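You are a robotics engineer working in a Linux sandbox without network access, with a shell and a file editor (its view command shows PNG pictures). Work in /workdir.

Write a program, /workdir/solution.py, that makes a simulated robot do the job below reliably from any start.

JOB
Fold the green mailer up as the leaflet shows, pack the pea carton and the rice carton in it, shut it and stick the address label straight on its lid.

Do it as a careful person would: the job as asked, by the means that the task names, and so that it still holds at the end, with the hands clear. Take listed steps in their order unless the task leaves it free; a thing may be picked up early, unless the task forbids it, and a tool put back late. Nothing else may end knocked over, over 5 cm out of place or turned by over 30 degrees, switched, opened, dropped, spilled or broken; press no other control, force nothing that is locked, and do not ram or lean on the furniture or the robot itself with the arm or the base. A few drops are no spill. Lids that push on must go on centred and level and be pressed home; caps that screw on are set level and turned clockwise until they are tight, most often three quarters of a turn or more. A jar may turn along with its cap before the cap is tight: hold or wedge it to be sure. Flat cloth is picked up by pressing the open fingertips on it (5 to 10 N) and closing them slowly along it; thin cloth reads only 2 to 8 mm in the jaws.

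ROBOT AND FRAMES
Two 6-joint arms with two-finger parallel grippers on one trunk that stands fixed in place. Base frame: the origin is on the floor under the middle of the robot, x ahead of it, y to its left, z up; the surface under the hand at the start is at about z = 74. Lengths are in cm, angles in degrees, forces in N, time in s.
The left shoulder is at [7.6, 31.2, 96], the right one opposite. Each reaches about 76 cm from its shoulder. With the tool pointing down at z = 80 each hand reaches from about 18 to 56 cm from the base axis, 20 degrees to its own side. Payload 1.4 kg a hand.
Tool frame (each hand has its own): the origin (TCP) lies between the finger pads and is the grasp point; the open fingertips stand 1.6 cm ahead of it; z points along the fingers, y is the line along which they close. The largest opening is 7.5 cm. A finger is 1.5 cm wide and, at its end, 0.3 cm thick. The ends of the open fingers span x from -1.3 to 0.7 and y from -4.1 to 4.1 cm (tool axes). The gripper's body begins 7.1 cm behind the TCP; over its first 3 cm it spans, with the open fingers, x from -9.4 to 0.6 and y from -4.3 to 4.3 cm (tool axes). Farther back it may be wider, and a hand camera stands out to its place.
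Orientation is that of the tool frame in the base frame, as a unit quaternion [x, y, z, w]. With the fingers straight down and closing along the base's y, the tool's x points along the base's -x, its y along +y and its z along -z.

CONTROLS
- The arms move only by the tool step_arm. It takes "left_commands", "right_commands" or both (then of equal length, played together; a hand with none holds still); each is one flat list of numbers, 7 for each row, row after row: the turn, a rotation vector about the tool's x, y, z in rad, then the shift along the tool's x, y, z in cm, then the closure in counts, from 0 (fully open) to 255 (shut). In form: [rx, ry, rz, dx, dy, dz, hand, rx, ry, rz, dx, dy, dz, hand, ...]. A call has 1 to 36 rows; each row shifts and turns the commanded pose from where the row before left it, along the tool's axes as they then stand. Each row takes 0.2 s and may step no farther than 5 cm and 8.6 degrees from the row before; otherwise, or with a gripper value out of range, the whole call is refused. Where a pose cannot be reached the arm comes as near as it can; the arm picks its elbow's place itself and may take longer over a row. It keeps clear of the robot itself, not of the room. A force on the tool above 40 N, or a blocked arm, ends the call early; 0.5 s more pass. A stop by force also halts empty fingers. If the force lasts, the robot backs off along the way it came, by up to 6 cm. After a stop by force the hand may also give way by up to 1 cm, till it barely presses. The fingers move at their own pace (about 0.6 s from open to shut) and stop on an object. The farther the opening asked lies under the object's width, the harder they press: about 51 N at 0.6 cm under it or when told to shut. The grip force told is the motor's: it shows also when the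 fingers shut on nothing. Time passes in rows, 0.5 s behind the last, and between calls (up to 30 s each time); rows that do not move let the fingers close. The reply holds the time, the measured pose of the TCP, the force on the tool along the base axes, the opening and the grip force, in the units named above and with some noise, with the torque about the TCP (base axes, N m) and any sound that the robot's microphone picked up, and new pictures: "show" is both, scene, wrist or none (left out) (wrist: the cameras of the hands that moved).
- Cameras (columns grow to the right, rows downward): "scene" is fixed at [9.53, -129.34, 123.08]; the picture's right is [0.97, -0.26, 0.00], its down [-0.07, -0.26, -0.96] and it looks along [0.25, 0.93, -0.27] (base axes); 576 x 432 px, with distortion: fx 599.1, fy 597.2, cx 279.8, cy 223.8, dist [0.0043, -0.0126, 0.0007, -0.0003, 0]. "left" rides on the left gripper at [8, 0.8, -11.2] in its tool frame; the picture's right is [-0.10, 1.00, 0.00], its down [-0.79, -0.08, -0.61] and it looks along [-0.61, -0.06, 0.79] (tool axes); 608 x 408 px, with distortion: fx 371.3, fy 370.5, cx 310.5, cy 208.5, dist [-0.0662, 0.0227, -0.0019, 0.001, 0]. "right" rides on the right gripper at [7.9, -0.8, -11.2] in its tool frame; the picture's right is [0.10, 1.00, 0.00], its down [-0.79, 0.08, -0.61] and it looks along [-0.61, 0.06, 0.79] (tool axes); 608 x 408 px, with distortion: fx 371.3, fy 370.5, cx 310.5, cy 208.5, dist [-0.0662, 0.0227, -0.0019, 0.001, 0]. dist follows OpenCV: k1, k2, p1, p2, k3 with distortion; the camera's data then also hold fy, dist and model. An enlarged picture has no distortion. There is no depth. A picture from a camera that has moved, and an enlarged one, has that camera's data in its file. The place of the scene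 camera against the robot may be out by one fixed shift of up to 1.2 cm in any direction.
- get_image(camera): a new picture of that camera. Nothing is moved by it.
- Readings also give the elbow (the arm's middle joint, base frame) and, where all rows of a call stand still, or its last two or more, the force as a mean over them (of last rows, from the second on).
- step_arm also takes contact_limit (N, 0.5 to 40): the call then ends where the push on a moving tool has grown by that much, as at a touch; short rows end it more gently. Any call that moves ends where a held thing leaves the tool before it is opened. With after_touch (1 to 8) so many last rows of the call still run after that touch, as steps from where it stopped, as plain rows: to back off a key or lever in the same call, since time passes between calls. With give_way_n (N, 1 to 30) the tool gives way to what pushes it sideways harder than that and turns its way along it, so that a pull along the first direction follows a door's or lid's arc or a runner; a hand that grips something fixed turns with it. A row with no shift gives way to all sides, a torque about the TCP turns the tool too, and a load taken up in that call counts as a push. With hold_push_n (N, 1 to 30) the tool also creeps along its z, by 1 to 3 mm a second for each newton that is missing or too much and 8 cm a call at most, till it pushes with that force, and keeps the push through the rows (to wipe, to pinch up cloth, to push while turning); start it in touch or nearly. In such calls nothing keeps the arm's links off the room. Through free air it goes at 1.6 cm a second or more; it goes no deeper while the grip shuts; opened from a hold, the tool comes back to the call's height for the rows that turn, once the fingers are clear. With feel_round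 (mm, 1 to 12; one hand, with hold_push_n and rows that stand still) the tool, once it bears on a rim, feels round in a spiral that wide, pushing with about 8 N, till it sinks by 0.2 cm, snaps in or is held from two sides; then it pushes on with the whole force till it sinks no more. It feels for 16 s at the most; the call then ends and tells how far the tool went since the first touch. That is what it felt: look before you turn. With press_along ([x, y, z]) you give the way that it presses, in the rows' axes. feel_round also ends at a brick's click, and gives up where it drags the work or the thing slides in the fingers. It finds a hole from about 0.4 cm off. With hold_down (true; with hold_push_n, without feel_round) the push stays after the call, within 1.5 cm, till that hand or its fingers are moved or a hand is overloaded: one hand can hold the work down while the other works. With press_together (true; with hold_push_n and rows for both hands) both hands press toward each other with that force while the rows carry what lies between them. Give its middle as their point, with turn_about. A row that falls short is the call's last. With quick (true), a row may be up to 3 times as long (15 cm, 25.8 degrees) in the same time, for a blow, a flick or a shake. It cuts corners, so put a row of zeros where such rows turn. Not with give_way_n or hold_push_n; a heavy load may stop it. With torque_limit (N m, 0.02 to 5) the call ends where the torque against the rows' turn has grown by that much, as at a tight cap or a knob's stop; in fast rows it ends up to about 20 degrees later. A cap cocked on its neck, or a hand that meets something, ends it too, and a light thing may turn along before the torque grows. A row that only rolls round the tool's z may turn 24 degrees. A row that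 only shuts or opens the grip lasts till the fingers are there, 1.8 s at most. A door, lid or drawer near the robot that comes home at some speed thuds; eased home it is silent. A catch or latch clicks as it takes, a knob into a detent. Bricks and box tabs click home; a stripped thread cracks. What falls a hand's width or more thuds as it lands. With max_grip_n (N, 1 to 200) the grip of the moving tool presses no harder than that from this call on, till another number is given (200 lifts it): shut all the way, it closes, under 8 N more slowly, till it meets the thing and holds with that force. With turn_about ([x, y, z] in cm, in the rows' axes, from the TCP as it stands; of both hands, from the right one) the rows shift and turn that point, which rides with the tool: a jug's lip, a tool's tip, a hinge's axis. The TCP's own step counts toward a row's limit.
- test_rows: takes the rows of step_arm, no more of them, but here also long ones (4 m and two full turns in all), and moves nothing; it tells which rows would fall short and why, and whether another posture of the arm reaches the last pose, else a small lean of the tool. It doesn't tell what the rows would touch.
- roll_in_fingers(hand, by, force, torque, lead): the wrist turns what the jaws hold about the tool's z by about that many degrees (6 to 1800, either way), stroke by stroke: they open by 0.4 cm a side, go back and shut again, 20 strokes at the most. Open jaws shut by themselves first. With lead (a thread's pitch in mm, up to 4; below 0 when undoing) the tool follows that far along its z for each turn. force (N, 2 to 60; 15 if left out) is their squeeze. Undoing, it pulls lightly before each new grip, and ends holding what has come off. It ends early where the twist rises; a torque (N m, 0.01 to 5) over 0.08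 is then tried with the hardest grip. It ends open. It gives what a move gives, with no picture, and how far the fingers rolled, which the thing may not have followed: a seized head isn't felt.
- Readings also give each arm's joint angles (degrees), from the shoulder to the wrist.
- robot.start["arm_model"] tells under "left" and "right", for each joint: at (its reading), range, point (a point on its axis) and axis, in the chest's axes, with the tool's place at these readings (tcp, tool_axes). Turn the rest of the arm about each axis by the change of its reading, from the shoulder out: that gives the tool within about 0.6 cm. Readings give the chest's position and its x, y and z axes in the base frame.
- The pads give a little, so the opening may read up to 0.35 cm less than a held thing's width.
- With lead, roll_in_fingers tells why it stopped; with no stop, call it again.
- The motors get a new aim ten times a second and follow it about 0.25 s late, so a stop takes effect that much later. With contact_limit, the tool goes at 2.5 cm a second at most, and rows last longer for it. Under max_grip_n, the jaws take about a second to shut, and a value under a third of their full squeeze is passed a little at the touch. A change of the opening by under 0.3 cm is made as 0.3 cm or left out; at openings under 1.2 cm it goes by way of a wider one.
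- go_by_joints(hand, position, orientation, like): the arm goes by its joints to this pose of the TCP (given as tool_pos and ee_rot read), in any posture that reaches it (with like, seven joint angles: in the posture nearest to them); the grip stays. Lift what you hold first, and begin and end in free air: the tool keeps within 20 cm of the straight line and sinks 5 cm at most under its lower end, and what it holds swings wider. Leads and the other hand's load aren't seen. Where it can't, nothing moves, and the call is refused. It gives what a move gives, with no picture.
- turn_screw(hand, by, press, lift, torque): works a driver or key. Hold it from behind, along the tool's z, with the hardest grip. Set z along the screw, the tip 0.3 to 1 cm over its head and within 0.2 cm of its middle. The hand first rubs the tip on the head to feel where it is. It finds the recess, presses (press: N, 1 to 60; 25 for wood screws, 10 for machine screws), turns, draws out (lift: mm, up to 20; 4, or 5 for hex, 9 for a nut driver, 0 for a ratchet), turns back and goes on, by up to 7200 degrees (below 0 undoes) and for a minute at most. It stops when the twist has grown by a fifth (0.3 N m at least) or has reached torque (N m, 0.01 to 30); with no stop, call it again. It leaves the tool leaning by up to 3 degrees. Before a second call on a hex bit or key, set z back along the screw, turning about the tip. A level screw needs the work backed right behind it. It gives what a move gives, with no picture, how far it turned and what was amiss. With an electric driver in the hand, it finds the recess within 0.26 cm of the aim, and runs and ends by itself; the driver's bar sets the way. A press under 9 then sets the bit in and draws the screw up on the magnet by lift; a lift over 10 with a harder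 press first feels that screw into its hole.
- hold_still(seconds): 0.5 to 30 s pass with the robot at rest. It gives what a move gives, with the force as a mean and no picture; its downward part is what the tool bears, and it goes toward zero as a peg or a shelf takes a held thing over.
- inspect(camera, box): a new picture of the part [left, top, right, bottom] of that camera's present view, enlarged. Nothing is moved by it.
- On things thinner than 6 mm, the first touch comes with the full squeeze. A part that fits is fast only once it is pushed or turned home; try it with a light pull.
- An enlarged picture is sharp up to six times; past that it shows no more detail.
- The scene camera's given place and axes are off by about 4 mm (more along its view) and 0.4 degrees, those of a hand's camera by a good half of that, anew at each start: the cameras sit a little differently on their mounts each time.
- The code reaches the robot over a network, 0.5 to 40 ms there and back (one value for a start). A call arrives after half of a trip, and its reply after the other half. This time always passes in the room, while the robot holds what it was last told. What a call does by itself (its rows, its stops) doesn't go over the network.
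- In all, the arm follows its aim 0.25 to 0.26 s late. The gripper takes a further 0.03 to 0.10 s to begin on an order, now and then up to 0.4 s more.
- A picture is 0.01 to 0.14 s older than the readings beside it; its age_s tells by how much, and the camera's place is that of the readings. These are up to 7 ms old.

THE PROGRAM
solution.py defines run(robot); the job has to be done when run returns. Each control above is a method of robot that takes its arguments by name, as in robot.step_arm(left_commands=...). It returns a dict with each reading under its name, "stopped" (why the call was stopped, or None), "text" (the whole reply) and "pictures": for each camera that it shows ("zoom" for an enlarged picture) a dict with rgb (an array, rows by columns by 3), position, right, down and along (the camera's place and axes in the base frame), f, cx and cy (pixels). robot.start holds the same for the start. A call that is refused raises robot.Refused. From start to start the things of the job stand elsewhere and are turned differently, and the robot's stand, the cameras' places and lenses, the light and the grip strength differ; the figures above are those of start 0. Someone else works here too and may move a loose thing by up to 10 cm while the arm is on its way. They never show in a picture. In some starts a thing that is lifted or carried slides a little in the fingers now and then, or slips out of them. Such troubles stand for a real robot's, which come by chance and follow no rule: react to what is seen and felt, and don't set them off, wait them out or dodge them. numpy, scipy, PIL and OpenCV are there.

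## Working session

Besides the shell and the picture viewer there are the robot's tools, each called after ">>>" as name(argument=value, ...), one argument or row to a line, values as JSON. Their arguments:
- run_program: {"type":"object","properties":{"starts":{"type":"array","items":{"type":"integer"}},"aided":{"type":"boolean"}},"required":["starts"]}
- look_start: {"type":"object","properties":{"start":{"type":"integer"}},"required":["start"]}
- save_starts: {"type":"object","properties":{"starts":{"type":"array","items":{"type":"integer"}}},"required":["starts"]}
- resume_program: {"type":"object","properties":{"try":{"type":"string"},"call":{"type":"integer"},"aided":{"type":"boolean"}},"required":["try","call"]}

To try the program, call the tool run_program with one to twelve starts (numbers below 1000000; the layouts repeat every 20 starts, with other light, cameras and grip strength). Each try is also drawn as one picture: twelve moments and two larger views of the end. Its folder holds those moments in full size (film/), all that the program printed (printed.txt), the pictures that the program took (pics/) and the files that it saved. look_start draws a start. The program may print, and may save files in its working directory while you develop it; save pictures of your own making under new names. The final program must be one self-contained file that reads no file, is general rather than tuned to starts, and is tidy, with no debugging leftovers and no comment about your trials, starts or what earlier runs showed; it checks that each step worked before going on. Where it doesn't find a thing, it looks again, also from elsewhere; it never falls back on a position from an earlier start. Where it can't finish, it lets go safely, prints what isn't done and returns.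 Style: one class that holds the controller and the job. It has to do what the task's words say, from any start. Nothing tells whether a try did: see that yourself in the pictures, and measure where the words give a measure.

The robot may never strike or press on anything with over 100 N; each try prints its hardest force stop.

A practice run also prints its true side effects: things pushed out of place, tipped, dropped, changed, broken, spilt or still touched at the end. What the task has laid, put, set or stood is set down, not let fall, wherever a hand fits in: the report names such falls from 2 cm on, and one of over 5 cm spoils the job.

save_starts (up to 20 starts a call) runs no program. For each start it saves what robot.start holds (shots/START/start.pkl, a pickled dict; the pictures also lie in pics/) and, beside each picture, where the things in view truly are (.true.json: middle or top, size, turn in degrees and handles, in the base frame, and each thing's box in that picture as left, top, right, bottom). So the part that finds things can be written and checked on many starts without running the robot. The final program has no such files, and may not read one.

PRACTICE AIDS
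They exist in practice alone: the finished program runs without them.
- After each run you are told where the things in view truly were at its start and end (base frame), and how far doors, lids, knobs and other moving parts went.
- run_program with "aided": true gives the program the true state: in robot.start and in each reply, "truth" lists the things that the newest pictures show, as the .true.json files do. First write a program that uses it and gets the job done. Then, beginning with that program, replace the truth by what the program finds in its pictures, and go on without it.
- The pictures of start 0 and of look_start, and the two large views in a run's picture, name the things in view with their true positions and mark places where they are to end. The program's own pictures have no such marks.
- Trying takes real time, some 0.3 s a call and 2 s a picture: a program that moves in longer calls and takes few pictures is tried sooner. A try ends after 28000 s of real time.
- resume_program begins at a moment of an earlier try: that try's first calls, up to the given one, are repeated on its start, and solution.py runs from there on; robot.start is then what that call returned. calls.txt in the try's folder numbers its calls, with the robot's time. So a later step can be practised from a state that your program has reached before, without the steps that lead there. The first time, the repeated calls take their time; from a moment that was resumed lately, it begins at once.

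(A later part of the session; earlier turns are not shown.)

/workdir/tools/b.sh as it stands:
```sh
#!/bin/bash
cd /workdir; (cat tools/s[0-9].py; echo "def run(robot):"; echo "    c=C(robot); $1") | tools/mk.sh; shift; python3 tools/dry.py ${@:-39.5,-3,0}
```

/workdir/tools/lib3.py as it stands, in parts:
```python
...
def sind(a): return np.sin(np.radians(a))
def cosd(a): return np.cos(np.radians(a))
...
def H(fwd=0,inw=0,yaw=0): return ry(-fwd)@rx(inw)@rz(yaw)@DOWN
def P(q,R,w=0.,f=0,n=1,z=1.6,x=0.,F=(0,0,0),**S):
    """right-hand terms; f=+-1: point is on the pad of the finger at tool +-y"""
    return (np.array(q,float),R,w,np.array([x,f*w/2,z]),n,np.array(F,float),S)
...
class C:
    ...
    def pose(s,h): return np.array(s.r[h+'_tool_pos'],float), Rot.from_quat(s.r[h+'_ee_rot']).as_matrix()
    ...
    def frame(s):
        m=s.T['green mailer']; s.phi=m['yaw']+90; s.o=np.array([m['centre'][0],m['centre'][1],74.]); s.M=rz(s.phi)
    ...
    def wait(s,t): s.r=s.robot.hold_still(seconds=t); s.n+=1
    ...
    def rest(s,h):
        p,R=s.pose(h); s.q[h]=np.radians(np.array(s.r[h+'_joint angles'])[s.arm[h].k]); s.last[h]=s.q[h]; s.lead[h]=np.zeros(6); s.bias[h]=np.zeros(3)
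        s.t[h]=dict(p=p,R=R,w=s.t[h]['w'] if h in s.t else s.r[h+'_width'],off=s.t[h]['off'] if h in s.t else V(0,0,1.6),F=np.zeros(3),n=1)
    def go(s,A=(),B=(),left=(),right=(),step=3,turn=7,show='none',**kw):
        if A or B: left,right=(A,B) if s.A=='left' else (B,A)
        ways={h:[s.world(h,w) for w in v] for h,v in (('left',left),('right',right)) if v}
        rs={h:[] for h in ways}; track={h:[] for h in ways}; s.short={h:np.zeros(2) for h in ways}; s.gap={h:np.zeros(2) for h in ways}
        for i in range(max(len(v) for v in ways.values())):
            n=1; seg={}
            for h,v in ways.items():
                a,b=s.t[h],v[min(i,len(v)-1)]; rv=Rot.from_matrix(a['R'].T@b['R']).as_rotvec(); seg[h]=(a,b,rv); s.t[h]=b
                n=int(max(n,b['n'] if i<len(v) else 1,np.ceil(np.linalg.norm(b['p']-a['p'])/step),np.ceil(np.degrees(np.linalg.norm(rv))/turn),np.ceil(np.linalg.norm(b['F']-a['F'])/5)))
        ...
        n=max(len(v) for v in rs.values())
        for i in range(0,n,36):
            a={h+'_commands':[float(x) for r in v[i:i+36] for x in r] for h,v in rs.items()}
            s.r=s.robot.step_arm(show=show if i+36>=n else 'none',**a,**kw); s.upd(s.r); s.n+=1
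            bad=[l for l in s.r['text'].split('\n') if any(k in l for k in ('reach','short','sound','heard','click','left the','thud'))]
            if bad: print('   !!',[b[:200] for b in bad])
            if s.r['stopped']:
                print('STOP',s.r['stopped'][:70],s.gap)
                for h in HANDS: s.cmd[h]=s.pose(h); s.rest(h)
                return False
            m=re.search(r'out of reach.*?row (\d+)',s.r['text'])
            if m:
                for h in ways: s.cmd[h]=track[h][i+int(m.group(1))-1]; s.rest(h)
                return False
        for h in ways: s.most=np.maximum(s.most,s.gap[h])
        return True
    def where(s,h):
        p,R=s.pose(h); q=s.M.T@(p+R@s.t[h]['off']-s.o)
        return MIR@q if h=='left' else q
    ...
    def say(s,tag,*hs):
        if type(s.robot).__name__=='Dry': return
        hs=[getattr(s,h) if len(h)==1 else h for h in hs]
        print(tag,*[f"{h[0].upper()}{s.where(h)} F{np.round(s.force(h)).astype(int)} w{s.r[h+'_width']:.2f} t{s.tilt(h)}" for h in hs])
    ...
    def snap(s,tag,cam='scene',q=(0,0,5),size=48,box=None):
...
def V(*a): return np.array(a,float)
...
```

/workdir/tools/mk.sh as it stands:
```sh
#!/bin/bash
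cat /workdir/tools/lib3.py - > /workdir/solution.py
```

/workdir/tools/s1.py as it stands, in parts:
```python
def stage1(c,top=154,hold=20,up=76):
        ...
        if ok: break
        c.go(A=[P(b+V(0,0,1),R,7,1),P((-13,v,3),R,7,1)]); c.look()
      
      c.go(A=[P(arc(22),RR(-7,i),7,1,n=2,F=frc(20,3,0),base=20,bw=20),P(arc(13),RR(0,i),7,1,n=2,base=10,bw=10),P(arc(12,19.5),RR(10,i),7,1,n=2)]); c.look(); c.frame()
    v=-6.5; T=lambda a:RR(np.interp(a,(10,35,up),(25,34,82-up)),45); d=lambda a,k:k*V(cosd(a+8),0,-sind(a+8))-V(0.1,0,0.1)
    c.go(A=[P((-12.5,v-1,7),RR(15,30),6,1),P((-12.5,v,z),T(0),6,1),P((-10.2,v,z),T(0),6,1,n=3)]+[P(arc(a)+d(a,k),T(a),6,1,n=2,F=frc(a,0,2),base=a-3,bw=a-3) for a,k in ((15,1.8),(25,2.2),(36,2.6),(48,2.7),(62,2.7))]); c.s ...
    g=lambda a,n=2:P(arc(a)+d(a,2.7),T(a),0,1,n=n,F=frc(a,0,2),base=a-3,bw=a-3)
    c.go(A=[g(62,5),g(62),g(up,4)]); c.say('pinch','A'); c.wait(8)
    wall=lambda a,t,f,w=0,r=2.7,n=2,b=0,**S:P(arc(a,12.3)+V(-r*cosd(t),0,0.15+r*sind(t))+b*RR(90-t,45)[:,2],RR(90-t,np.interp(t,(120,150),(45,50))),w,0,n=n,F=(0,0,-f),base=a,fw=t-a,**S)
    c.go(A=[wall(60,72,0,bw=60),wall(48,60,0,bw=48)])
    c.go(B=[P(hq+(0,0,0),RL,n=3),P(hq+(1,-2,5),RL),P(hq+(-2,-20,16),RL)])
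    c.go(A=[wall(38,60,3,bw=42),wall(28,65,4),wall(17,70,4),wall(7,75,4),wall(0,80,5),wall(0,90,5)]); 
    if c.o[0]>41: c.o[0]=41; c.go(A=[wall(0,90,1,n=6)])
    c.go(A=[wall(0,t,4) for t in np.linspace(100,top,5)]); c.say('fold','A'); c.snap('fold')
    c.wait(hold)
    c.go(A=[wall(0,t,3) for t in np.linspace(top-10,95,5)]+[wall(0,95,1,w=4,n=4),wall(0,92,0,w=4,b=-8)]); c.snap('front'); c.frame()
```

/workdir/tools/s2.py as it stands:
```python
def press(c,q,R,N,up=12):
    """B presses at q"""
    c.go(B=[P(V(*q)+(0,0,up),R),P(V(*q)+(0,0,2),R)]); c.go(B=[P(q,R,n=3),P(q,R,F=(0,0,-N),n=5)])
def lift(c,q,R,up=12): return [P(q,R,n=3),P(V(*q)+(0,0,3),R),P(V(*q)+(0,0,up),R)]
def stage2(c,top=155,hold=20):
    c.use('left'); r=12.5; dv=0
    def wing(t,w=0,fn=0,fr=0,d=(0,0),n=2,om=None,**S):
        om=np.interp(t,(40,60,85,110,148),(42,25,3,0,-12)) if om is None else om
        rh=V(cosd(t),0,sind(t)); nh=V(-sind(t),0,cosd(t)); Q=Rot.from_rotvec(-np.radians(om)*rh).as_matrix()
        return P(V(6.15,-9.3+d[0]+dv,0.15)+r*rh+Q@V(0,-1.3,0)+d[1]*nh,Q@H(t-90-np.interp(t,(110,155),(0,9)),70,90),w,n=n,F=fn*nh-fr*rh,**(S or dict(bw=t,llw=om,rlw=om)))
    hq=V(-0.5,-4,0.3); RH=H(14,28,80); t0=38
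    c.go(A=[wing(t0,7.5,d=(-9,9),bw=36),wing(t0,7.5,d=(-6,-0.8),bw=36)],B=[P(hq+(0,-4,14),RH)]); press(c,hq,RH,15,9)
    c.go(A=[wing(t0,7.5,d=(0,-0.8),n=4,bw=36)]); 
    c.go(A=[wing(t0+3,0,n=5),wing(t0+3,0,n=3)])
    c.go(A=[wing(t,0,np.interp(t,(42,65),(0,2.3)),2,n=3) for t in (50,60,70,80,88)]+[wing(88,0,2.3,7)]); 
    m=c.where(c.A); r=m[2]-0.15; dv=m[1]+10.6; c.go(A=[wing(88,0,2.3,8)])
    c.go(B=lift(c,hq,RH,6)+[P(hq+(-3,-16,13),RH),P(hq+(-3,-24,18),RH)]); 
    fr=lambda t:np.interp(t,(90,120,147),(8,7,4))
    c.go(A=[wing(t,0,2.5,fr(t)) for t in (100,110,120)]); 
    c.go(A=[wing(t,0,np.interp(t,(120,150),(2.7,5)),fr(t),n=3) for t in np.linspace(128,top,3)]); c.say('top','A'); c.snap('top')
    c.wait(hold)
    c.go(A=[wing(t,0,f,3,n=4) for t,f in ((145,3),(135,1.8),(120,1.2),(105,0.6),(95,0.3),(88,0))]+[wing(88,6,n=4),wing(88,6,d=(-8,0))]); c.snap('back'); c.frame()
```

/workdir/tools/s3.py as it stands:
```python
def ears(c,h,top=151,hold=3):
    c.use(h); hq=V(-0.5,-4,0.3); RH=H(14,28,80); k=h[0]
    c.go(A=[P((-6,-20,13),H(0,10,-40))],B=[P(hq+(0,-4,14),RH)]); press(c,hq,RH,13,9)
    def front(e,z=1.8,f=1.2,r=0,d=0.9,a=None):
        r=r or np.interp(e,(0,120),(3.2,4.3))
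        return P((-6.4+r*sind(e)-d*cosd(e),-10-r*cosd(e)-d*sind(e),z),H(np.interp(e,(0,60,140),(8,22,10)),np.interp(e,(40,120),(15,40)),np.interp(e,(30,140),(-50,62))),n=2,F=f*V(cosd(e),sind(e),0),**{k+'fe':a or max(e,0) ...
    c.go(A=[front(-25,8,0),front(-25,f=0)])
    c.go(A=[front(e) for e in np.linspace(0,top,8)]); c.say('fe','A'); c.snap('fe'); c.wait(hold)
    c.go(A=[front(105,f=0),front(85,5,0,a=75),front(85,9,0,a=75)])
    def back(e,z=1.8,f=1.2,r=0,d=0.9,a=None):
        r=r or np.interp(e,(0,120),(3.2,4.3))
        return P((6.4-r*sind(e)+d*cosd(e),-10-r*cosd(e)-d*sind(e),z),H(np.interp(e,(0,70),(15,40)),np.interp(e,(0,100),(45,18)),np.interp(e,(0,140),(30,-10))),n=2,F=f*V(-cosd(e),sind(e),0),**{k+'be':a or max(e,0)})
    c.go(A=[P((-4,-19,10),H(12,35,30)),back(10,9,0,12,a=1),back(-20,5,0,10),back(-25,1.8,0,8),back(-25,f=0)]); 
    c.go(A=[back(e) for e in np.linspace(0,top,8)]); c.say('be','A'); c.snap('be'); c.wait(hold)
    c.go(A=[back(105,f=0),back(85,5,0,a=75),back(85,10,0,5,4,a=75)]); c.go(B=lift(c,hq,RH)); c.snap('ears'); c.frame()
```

```bash
cd /workdir; python3 - <<'EOF'
s=open('tools/s1.py').read()
a=s.index("    if c.o[0]>41")
s=s[:a]+'''    c.go(A=[wall(0,t,4) for t in (100,112)]+[wall(0,100,3),wall(0,80,1),wall(0,75,1,w=4,n=4),wall(0,75,0,w=4,b=-8)]); c.snap('front'); c.frame()
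def front(c,top=156,hold=10):
    hq=V(2,-4.5,0.3); RH=H(10,30,80); v=-3.5; R=lambda t:H(np.interp(t,(60,140),(35,15)),12,90)
    c.go(A=[P((-2.2,v-3,11),R(150))],B=[P(hq+(0,-6,14),RH)]); press(c,hq,RH,16,9)
    c.go(A=[P((-2.2,v,1.5),R(150)),P((-2.2,v,0.3),R(150),n=3),P((-2.2,v,0.3),R(150),n=5,F=(0,0,-8))]); dz=c.where(c.A)[2]-0.3
    at=lambda t,r=4.2:V(-6.15-r*cosd(t)-0.4*sind(t),v,0.15+r*sind(t)-0.2*cosd(t)+dz*np.clip((t-90)/40,0,1))
    push=lambda t,f,r=4.2,n=2:P(at(t,r),R(t),n=n,F=f*V(sind(t),0,cosd(t)),fw=max(t,60))
    c.go(A=[P((-3,v,8),R(120)),push(60,0,9),push(35,0,7),push(40,0)]+[push(t,np.interp(t,(55,140),(0,7))) for t in (60,80,100,115,130,140,top-6)]+[push(top,7,n=4)])
    for i in range(3):
        e=at(top)[2]-c.where(c.A)[2]; print('dz',round(dz,2),round(e,2))
        if abs(e)<0.1: break
        c.bias[c.A][2]+=1.3*e; c.go(A=[push(top,7,n=3)])
    c.say('fold','A'); c.snap('fold'); c.wait(hold); c.bias[c.A][2]=0
    c.go(A=[push(t,f) for t,f in ((140,4),(120,2),(100,0.5),(80,0))]+[push(80,0,10)]); c.go(B=lift(c,hq,RH)); c.snap('front'); c.frame()
'''
s=s.replace("RR(90-t,np.interp(t,(120,150),(45,50)))","RR(90-t,45)")
open('tools/s1.py','w').write(s)
s=open('tools/s3.py').read()
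s=s.replace("c.go(A=[front(105,f=0),front(85,5,0,a=75),front(85,9,0,a=75)])","R=front(top)[1]; c.go(A=[P(front(e,z)[0],R,n=2,**{k+'fe':85}) for e,z in ((120,1.8),(95,2.5),(75,4),(60,9))])")
open('tools/s3.py','w').write(s)
EOF
tools/b.sh "c.xe=24.5; stage1(c); c.shape(bw=36,fw=55); front(c); c.shape(fw=90); stage2(c); c.shape(bw=88,lw=0,llw=0,rlw=0); ears(c,'left'); ears(c,'right'); print(c.most)"
```

```text
== 39.5,-3,0
  call 4/12: arms 2.6 m5-fore r11
  call 5/9: touch 1.2 m5-m4 r9; arms 2.6 m5-fore r0
lift 2 0 6 [ 2.8 -0.   9.6] True
  call 7/21: left speed -19.3 j4 r7
  call 8/11: L:fw 0.4 finger r10
-- front   call 14/6: touch -0.8 body-body r3
  call 16/12: touch -2.3 body-body r7
  call 17/28: touch -1.9 body-body r28; left platform 1.0 body r6
dz -0.0 -0.0
-- fold   call 18/10: touch -0.9 body-body r2
-- front -- top -- back -- fe   call 38/16: L:llw -0.5 body r4
-- be -- ears -- fe   call 48/16: R:rlw -0.5 body r4
-- be -- ears [ 9.8 15.7]
t 190
```

```bash
cd /workdir; sed -i 's/hq=V(2,-4.5,0.3); RH=H(10,30,80); v=-3.5; R=lambda t:H(np.interp(t,(60,140),(35,15)),12,90)/hq=V(2,-6.5,0.3); RH=H(10,32,80); v=-5; R=lambda t:H(np.interp(t,(60,140),(25,15)),25,90)/' tools/s1.py; sed -i 's/P((-4,-19,10),H(12,35,30)),back(10,9,0,12,a=1),back(-20,5,0,10)/P((-5,-22,9),H(15,42,30)),back(0,6,0,13,a=1),back(-20,3,0,10)/' tools/s3.py
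tools/b.sh "c.xe=24.5; stage1(c); c.shape(bw=36,fw=55); front(c); c.shape(fw=90); stage2(c); c.shape(bw=88,lw=0,llw=0,rlw=0); ears(c,'left'); ears(c,'right'); print(c.most)"
```

```text
== 39.5,-3,0
  call 4/12: arms 2.6 m5-fore r11
  call 5/9: touch 1.2 m5-m4 r9; arms 2.6 m5-fore r0
lift 2 0 6 [ 2.8 -0.   9.6] True
  call 7/21: left speed -19.3 j4 r7
  call 8/11: L:fw 0.4 finger r10
-- front dz 0.0 0.0
-- fold -- front -- top -- back -- fe   call 38/16: L:llw -0.5 body r4
-- be -- ears -- fe   call 48/16: R:rlw -0.5 body r4
-- be -- ears [ 9.8 15.6]
t 190
```

```bash
cd /workdir; sed -i 's/H(np.interp(e,(0,70),(15,40)),np.interp(e,(0,100),(45,18))/H(np.interp(e,(-10,50),(18,42)),np.interp(e,(15,110),(52,18))/' tools/s3.py
tools/b.sh "c.xe=24.5; stage1(c); c.shape(bw=36,fw=55); front(c); c.shape(fw=90); stage2(c); c.shape(bw=88,lw=0,llw=0,rlw=0); ears(c,'left'); ears(c,'right'); print(c.most)" | tail -4
```

```text
-- fold -- front -- top -- back -- fe   call 38/16: L:llw -0.1 finger r16
-- be -- ears -- fe   call 48/16: R:rlw -0.1 finger r16
-- be -- ears [ 9.8 15.6]
t 190
```

```bash
cd /workdir; sed -i 's/np.interp(e,(15,110),(52,18)),np.interp(e,(0,140),(30,-10))/np.interp(e,(15,110),(52,24)),np.interp(e,(0,80,150),(30,20,40))/; s/hq=V(-0.5,-4,0.3); RH=H(14,28,80)/hq=V(-0.5,-5,0.3); RH=H(14,30,80)/' tools/s3.py
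tools/b.sh "c.xe=24.5; stage1(c); c.shape(bw=36,fw=55); front(c); c.shape(fw=90); stage2(c); c.shape(bw=90,lw=0,llw=0,rlw=0); ears(c,'left'); ears(c,'right'); print(c.most)" | tail -4
```

```text
-- be -- ears   call 45/24: R:rlw 0.3 body r19
-- fe   call 48/16: R:table 0.7 cam r6
-- be -- ears [ 9.8 15.6]
t 190
```

```bash
cd /workdir; sed -i 's/(-10,50),(18,42)/(-10,65),(18,42)/; s/(15,110),(52,24)/(10,85),(52,24)/; s/(8,22,10)/(13,22,12)/' tools/s3.py
tools/b.sh "c.xe=24.5; stage1(c); c.shape(bw=36,fw=55); front(c); c.shape(fw=90); stage2(c); c.shape(bw=90,lw=0,llw=0,rlw=0); ears(c,'left'); ears(c,'right'); print(c.most)" | tail -4
```

```text
-- be -- ears   call 45/24: R:fw 0.3 finger r24
-- fe   call 48/16: R:rlw -0.3 finger r6
-- be -- ears [ 9.8 15.6]
t 190
```

>>> resume_program(
  try="038_start0",
  call=14,
  aided=true,
)

```text
start 0: the program ran to its end; ended at 218 s after 75 calls; force stops 3, the hardest at 41 N; side effects: label board was pushed out of place; picture: runs/048_start0/film.png
truly, at the start (base frame, cm): green mailer middle [42.0, -0.3, 74.1], turned -75.0 degrees; pea carton middle [38.1, 30.7, 76.3], turned -78.0 degrees; green mailer inside top [42.4, -0.2, 74.3], turned -75.0 degrees; rice carton middle [49.0, 32.3, 76.3], turned -85.0 degrees; address label middle [36.8, -44.4, 82.4], turned -67.0 degrees; green mailer right front ear middle [36.9, -14.8, 74.1], turned to -0.0 degrees (shut 90.0, open 0.0); green mailer front wall middle [33.5, -2.6, 74.1], turned to 0.0 degrees (shut 90.0, open 0.0); green mailer right outer wall middle [45.4, -12.8, 74.1], turned to 0.0 degrees (shut 90.0, open 0.0); green mailer right wall top middle [46.2, -15.7, 74.1], turned to 0.0 degrees (shut 90.0, open 0.0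); green mailer right inner wall middle [46.9, -18.5, 74.1], turned to 0.0 degrees (shut 90.0, open 0.0); green mailer left front ear middle [30.3, 9.7, 74.1], turned to -0.0 degrees (shut 90.0, open 0.0); green mailer right back ear middle [53.7, -10.3, 74.1], turned to 0.0 degrees (shut 90.0, open 0.0); green mailer back wall middle [50.5, 2.0, 74.1], turned to -0.0 degrees (shut 90.0, open 0.0); green mailer left outer wall middle [38.6, 12.3, 74.1], turned to 0.0 degrees (shut 90.0, open 0.0); parcel goods board middle [43.6, 31.5, 75.9], turned -81.0 degrees; green mailer left wall top middle [37.8, 15.2, 74.1], turned to 0.0 degrees (shut 90.0, open 0.0)
truly, at the end (base frame, cm): green mailer middle [46.9, -3.0, 74.1], turned -86.0 degrees; pea carton middle [38.1, 30.7, 76.3], turned -78.0 degrees; green mailer inside top [47.3, -3.0, 74.3], turned -86.0 degrees; rice carton middle [49.0, 32.3, 76.3], turned -85.0 degrees; address label middle [41.3, -39.6, 82.4], turned -74.0 degrees; green mailer front wall middle [40.4, -3.4, 76.8], turned to 81.8 degrees (shut 90.0, open 0.0); green mailer right front ear middle [39.5, -15.6, 76.4], turned to -39.1 degrees (shut 90.0, open 0.0); green mailer lid middle [55.8, -2.4, 85.1], turned to 0.2 degrees (shut 90.0, open 0.0); green mailer right inner wall middle [48.2, -21.9, 74.2], turned to 0.2 degrees (shut 90.0, open 0.0); green mailer back wall middle [53.7, -2.5, 76.7], turned to 75.8 degrees (shut 90.0, open 0.0); green mailer right wall top middle [48.0, -18.9, 74.2], turned to -0.2 degrees (shut 90.0, open 0.0); green mailer tuck flap middle [57.8, -2.3, 93.1], turned to -0.0 degrees (shut 90.0, open 0.0); green mailer left front ear middle [39.5, 9.2, 76.6], turned to -0.5 degrees (shut 90.0, open 0.0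); green mailer right outer wall middle [47.8, -16.0, 74.2], turned to 0.4 degrees (shut 90.0, open 0.0); green mailer left lid wing middle [55.0, 8.7, 85.3], turned to 2.7 degrees (shut 90.0, open 0.0); label feeder middle [44.4, -38.4, 78.6], turned -72.0 degrees
truly, parts that move: green mailer right front ear turns from 90 (shut) to 0 (open) degrees: -0 at the start, -73.9 to -0 on the way, -39.1 at the end; green mailer front wall turns from 90 (shut) to 0 (open) degrees: 0 at the start, 0 to 159.5 on the way, 81.8 at the end; green mailer right outer wall turns from 90 (shut) to 0 (open) degrees: 0 at the start, 0 to 1 on the way, 0.4 at the end; green mailer right wall top turns from 90 (shut) to 0 (open) degrees: 0 at the start, -0.2 to 0 on the way, -0.2 at the end; green mailer right inner wall turns from 90 (shut) to 0 (open) degrees: 0 at the start, 0 to 0.3 on the way, 0.2 at the end; green mailer left front ear turns from 90 (shut) to 0 (open) degrees: -0 at the start, -73.9 to 1.3 on the way, -0.5 at the end; green mailer right back ear turns from 90 (shut) to 0 (open) degrees: 0 at the start, -1.3 to 0.2 on the way, -1.2 at the end; green mailer back wall turns from 90 (shut) to 0 (open) degrees: -0 at the start, -0 to 142.3 on the way, 75.8 at the end
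edge L[-10.9  -4.1   0.1] F[-5 -2  0] w7.00 t[3 0] R[10.  -4.8 -0.1] F[-2 -1 20] w0.00 t[ 2 31]
lift 2 0 6 [ 2.7 -0.2  9.4] True
under L[-0.9 -6.1 13.7] F[-7 -1 -1] w5.88 t[17 46]
pinch L[ 2.8 -6.1 15. ] F[-6 -2  0] w0.26 t[ 8 47]
[18] front bw=37 fw=52 | 40.5 -2.2 -2.0 
dz -0.14 -0.72
dz -0.14 -0.33
dz -0.14 0.31
fold L[-1.9 -5.   1.6] F[-3  0 10] w0.00 t[16 25]
[27] fold bw=36 fw=160 lfe=-74 rfe=-74 | 40.7 -2.1 -2.0 
[31] front bw=36 fw=95 lfe=-42 rfe=-42 | 40.8 -2.1 -2.0 
top L[ -3.3 -10.7   6.6] F[ 0 -1  8] w0.22 t[33 66]
[42] top bw=138 fw=95 lbe=-4 lfe=-42 llw=-11 l=13 rfe=-42 | 40.8 -2.3 -1.0 
[45] back bw=84 fw=95 lfe=-42 llw=3 rfe=-42 | 40.7 -2.4 -2.0 
STOP stopped in row 9 (left hand): the force on the tool passed its limit a {'left': array([1.5, 2.5])}
fe L[ -9.9 -12.6   4.4] F[ 1 -1  1] w0.00 t[ 7 22]
[51] fe bw=83 fw=82 lfe=-43 llw=3 rfe=-42 | 40.9 -2.4 -1.0 
be L[ 5.1 -6.3  2.4] F[-1 -2  3] w0.00 t[46 24]
[56] be bw=77 fw=95 llw=3 rfe=-42 | 41.5 -8.7 -17.0 
[60] ears bw=77 fw=95 llw=3 rfe=-42 | 41.5 -8.7 -17.0 
STOP stopped in row 7 (right hand): the force on the tool passed its limit  {'right': array([0.5, 0.7])}
fe R[-4.  -6.4  1.9] F[ 1  0 -2] w0.00 t[11 41]
[66] fe bw=76 fw=82 llw=3 rfe=-39 | 47.0 -2.9 4.0 
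STOP stopped in row 14 (right hand): the force on the tool passed its limit {'right': array([0.6, 0.9])}
be R[ 4.9 -6.5  1.8] F[-2 -3  2] w0.00 t[45 24]
[71] be bw=76 fw=82 llw=3 rfe=-39 | 47.0 -2.9 4.0 
[75] ears bw=76 fw=82 llw=3 rfe=-39 | 46.9 -3.0 4.0 
[ 9.8 16. ]
```

```bash
cd /workdir
python3 - <<'EOF'
s=open('tools/lib3.py').read()
s=s.replace("step=3,turn=7,show='none',**kw)","step=3,turn=7,show='none',soft=False,**kw)")
s=s.replace("s.cmd[h]=s.pose(h); s.rest(h)\n                return False","s.cmd[h]=s.pose(h); s.rest(h)\n                if not soft: s.snap('stop'); raise SystemError('stopped')\n                return False")
open('tools/lib3.py','w').write(s)
s=open('tools/s1.py').read()
a=s.index("def front")
s=s[:a]+'''def squash(c,h,g,top,R,v,dz,other=lambda t:()):
    """hand h presses wall g (-1 front, 1 back) down to top"""
    at=lambda t,r=4.1:V(g*(6.15+r*cosd(t)+0.3*sind(t)),v,0.15+r*sind(t)-0.25*cosd(t)+dz)
    t=138; f=5
    for i in range(12):
        c.go(**{h:[P(at(t),R,n=3,F=f*V(-g*0.3,0,-0.95))]},**dict(other(min(t,top)))); m=c.where(h)
        du,z=6.15-g*m[0],m[2]-dz-0.15; got=180-np.degrees(np.arctan2(z,du)-np.arcsin(0.36/np.hypot(z,du))); print(round(got),end=' ')
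        if got>top-1: break
        t=min(t+5,top); f+=np.clip((t-got)*0.2,0.7,2)
    return t,f
def front(c,top=151,hold=10):
    hq=V(2,-6.5,0.3); RH=H(10,32,80); v=-5; R=lambda t:H(np.interp(t,(60,140),(25,15)),25,90)
    c.go(A=[P((-2.2,v-3,11),R(150))],B=[P(hq+(0,-6,14),RH)]); press(c,hq,RH,16,9)
    c.go(A=[P((-2.2,v,1.5),R(150)),P((-2.2,v,0.3),R(150),n=3),P((-2.2,v,0.3),R(150),n=5,F=(0,0,-9))]); dz=c.where(c.A)[2]-0.3
    at=lambda t,r=4.2:V(-6.15-r*cosd(t)-0.4*sind(t),v,0.15+r*sind(t)-0.2*cosd(t)+dz*np.clip((t-90)/40,0,1))
    push=lambda t,f,r=4.2,n=2:P(at(t,r),R(t),n=n,F=f*V(sind(t),0,cosd(t)),fw=max(t,60))
    c.go(A=[P((-3,v,8),R(120)),push(60,0,9),push(35,0,7),push(40,0)]+[push(t,np.interp(t,(55,140),(0,6))) for t in (60,80,100,115,130)])
    squash(c,c.A,-1,top,R(150),v,dz)
    c.say('fold','A'); c.snap('fold'); c.wait(hold)
    c.go(A=[push(t,f) for t,f in ((140,4),(120,2),(100,0.5),(80,0))]+[push(80,0,10)]); c.go(B=lift(c,hq,RH)); c.snap('front'); c.frame()
'''
open('tools/s1.py','w').write(s)
s=open('tools/s2.py').read()
s=s.replace("-np.interp(t,(110,155),(0,9))","").replace("top=155,hold=20","top=151,hold=10")
s=s.replace("press(c,hq,RH,15,9)\n","\n    RP=H(5,28,90); c.go(B=[P((2.4,-5,9),RP),P((2.4,-5,1.5),RP),P((2.4,-5,0.3),RP,n=3),P((2.4,-5,0.3),RP,n=5,F=(0,0,-9))]); dz=c.where(c.B)[2]-0.3\n    c.go(B=[P((2.4,-5,0.3),RP,n=2),P((2.4,-5,2),RP)]); press(c,hq,RH,15,3)\n")
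a=s.index("    c.go(A=[wing(t,0,np.interp(t,(120,150)"); b=s.index("    c.go(A=[wing(t,0,f,3,n=4)")
s=s[:a]+'''    c.go(A=[wing(t,0,2.7,fr(t),n=3) for t in (128,135,142)])
    c.go(B=[P((2.5,-14,15),RP),P((2.5,-5,8),RP),P((2.8,-5,4.2),RP)])
    squash(c,c.B,1,top,RP,-5,dz,lambda t:{c.A:[wing(max(t,142),0,2,3,n=3)]}); c.say('top','A','B'); c.snap('top')
    c.wait(hold)
    c.go(B=[P((2.8,-5,3.5),RP,n=3),P((2.5,-5,8),RP),P((2.5,-16,15),RP),P((-2,-26,18),RP)],A=[wing(142,0,2.7,4,n=3)])
'''+s[b:]
s=s.replace("((145,3),(135,1.8)","((135,1.8)").replace("(105,0.6),(95,0.3),(88,0))]+[wing(88,6,n=4),wing(88,6,d=(-8,0))]","(105,0.6),(92,0))]+[wing(92,6,n=4),wing(92,6,d=(-8,0))]")
open('tools/s2.py','w').write(s)
s=open('tools/s3.py').read()
s=s.replace("top=151,hold=3","top=150,hold=8").replace("[front(-25,8,0),front(-25,f=0)]","[P((-11.3,-13,8),front(0)[1]),P((-11.3,-12.6,1.8),front(0)[1])]")
s=s.replace("back(0,6,0,13,a=1),back(-20,3,0,10),back(-25,1.8,0,8),back(-25,f=0)]","P((7,-24,6),back(-20)[1]),P((11.3,-19,2),back(-20)[1]),P((11,-12.6,1.8),back(-20)[1])]").replace("(-10,65),(18,42)","(-15,60),(12,42)").replace("(10,85),(52,24)","(15,90),(52,24)")
open('tools/s3.py','w').write(s)
EOF
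tools/b.sh "c.use('left'); c.shape(bw=36,fw=55); front(c); c.shape(fw=90); stage2(c); c.shape(bw=90,lw=0,llw=0,rlw=0); ears(c,'left'); ears(c,'right'); print(c.most)"; grep -n inspect runs/048_start0/calls.txt | head -5
```

```text
== 39.5,-3,0
139 144 149 152 -- fold -- front 139 144 149 152 -- top -- back   call 35/24: L:fw 0.4 finger r24
-- fe   call 38/16: L:llw -0.0 finger r6
-- be -- ears   call 45/24: R:fw 0.4 finger r24
-- fe   call 48/16: R:rlw -0.0 finger r6
-- be -- ears [ 8.7 15.6]
t 175
14:14 16.4 s inspect
32:32 60.2 s inspect
41:41 78.2 s inspect
45:45 93.5 s inspect
56:56 117.7 s inspect
```

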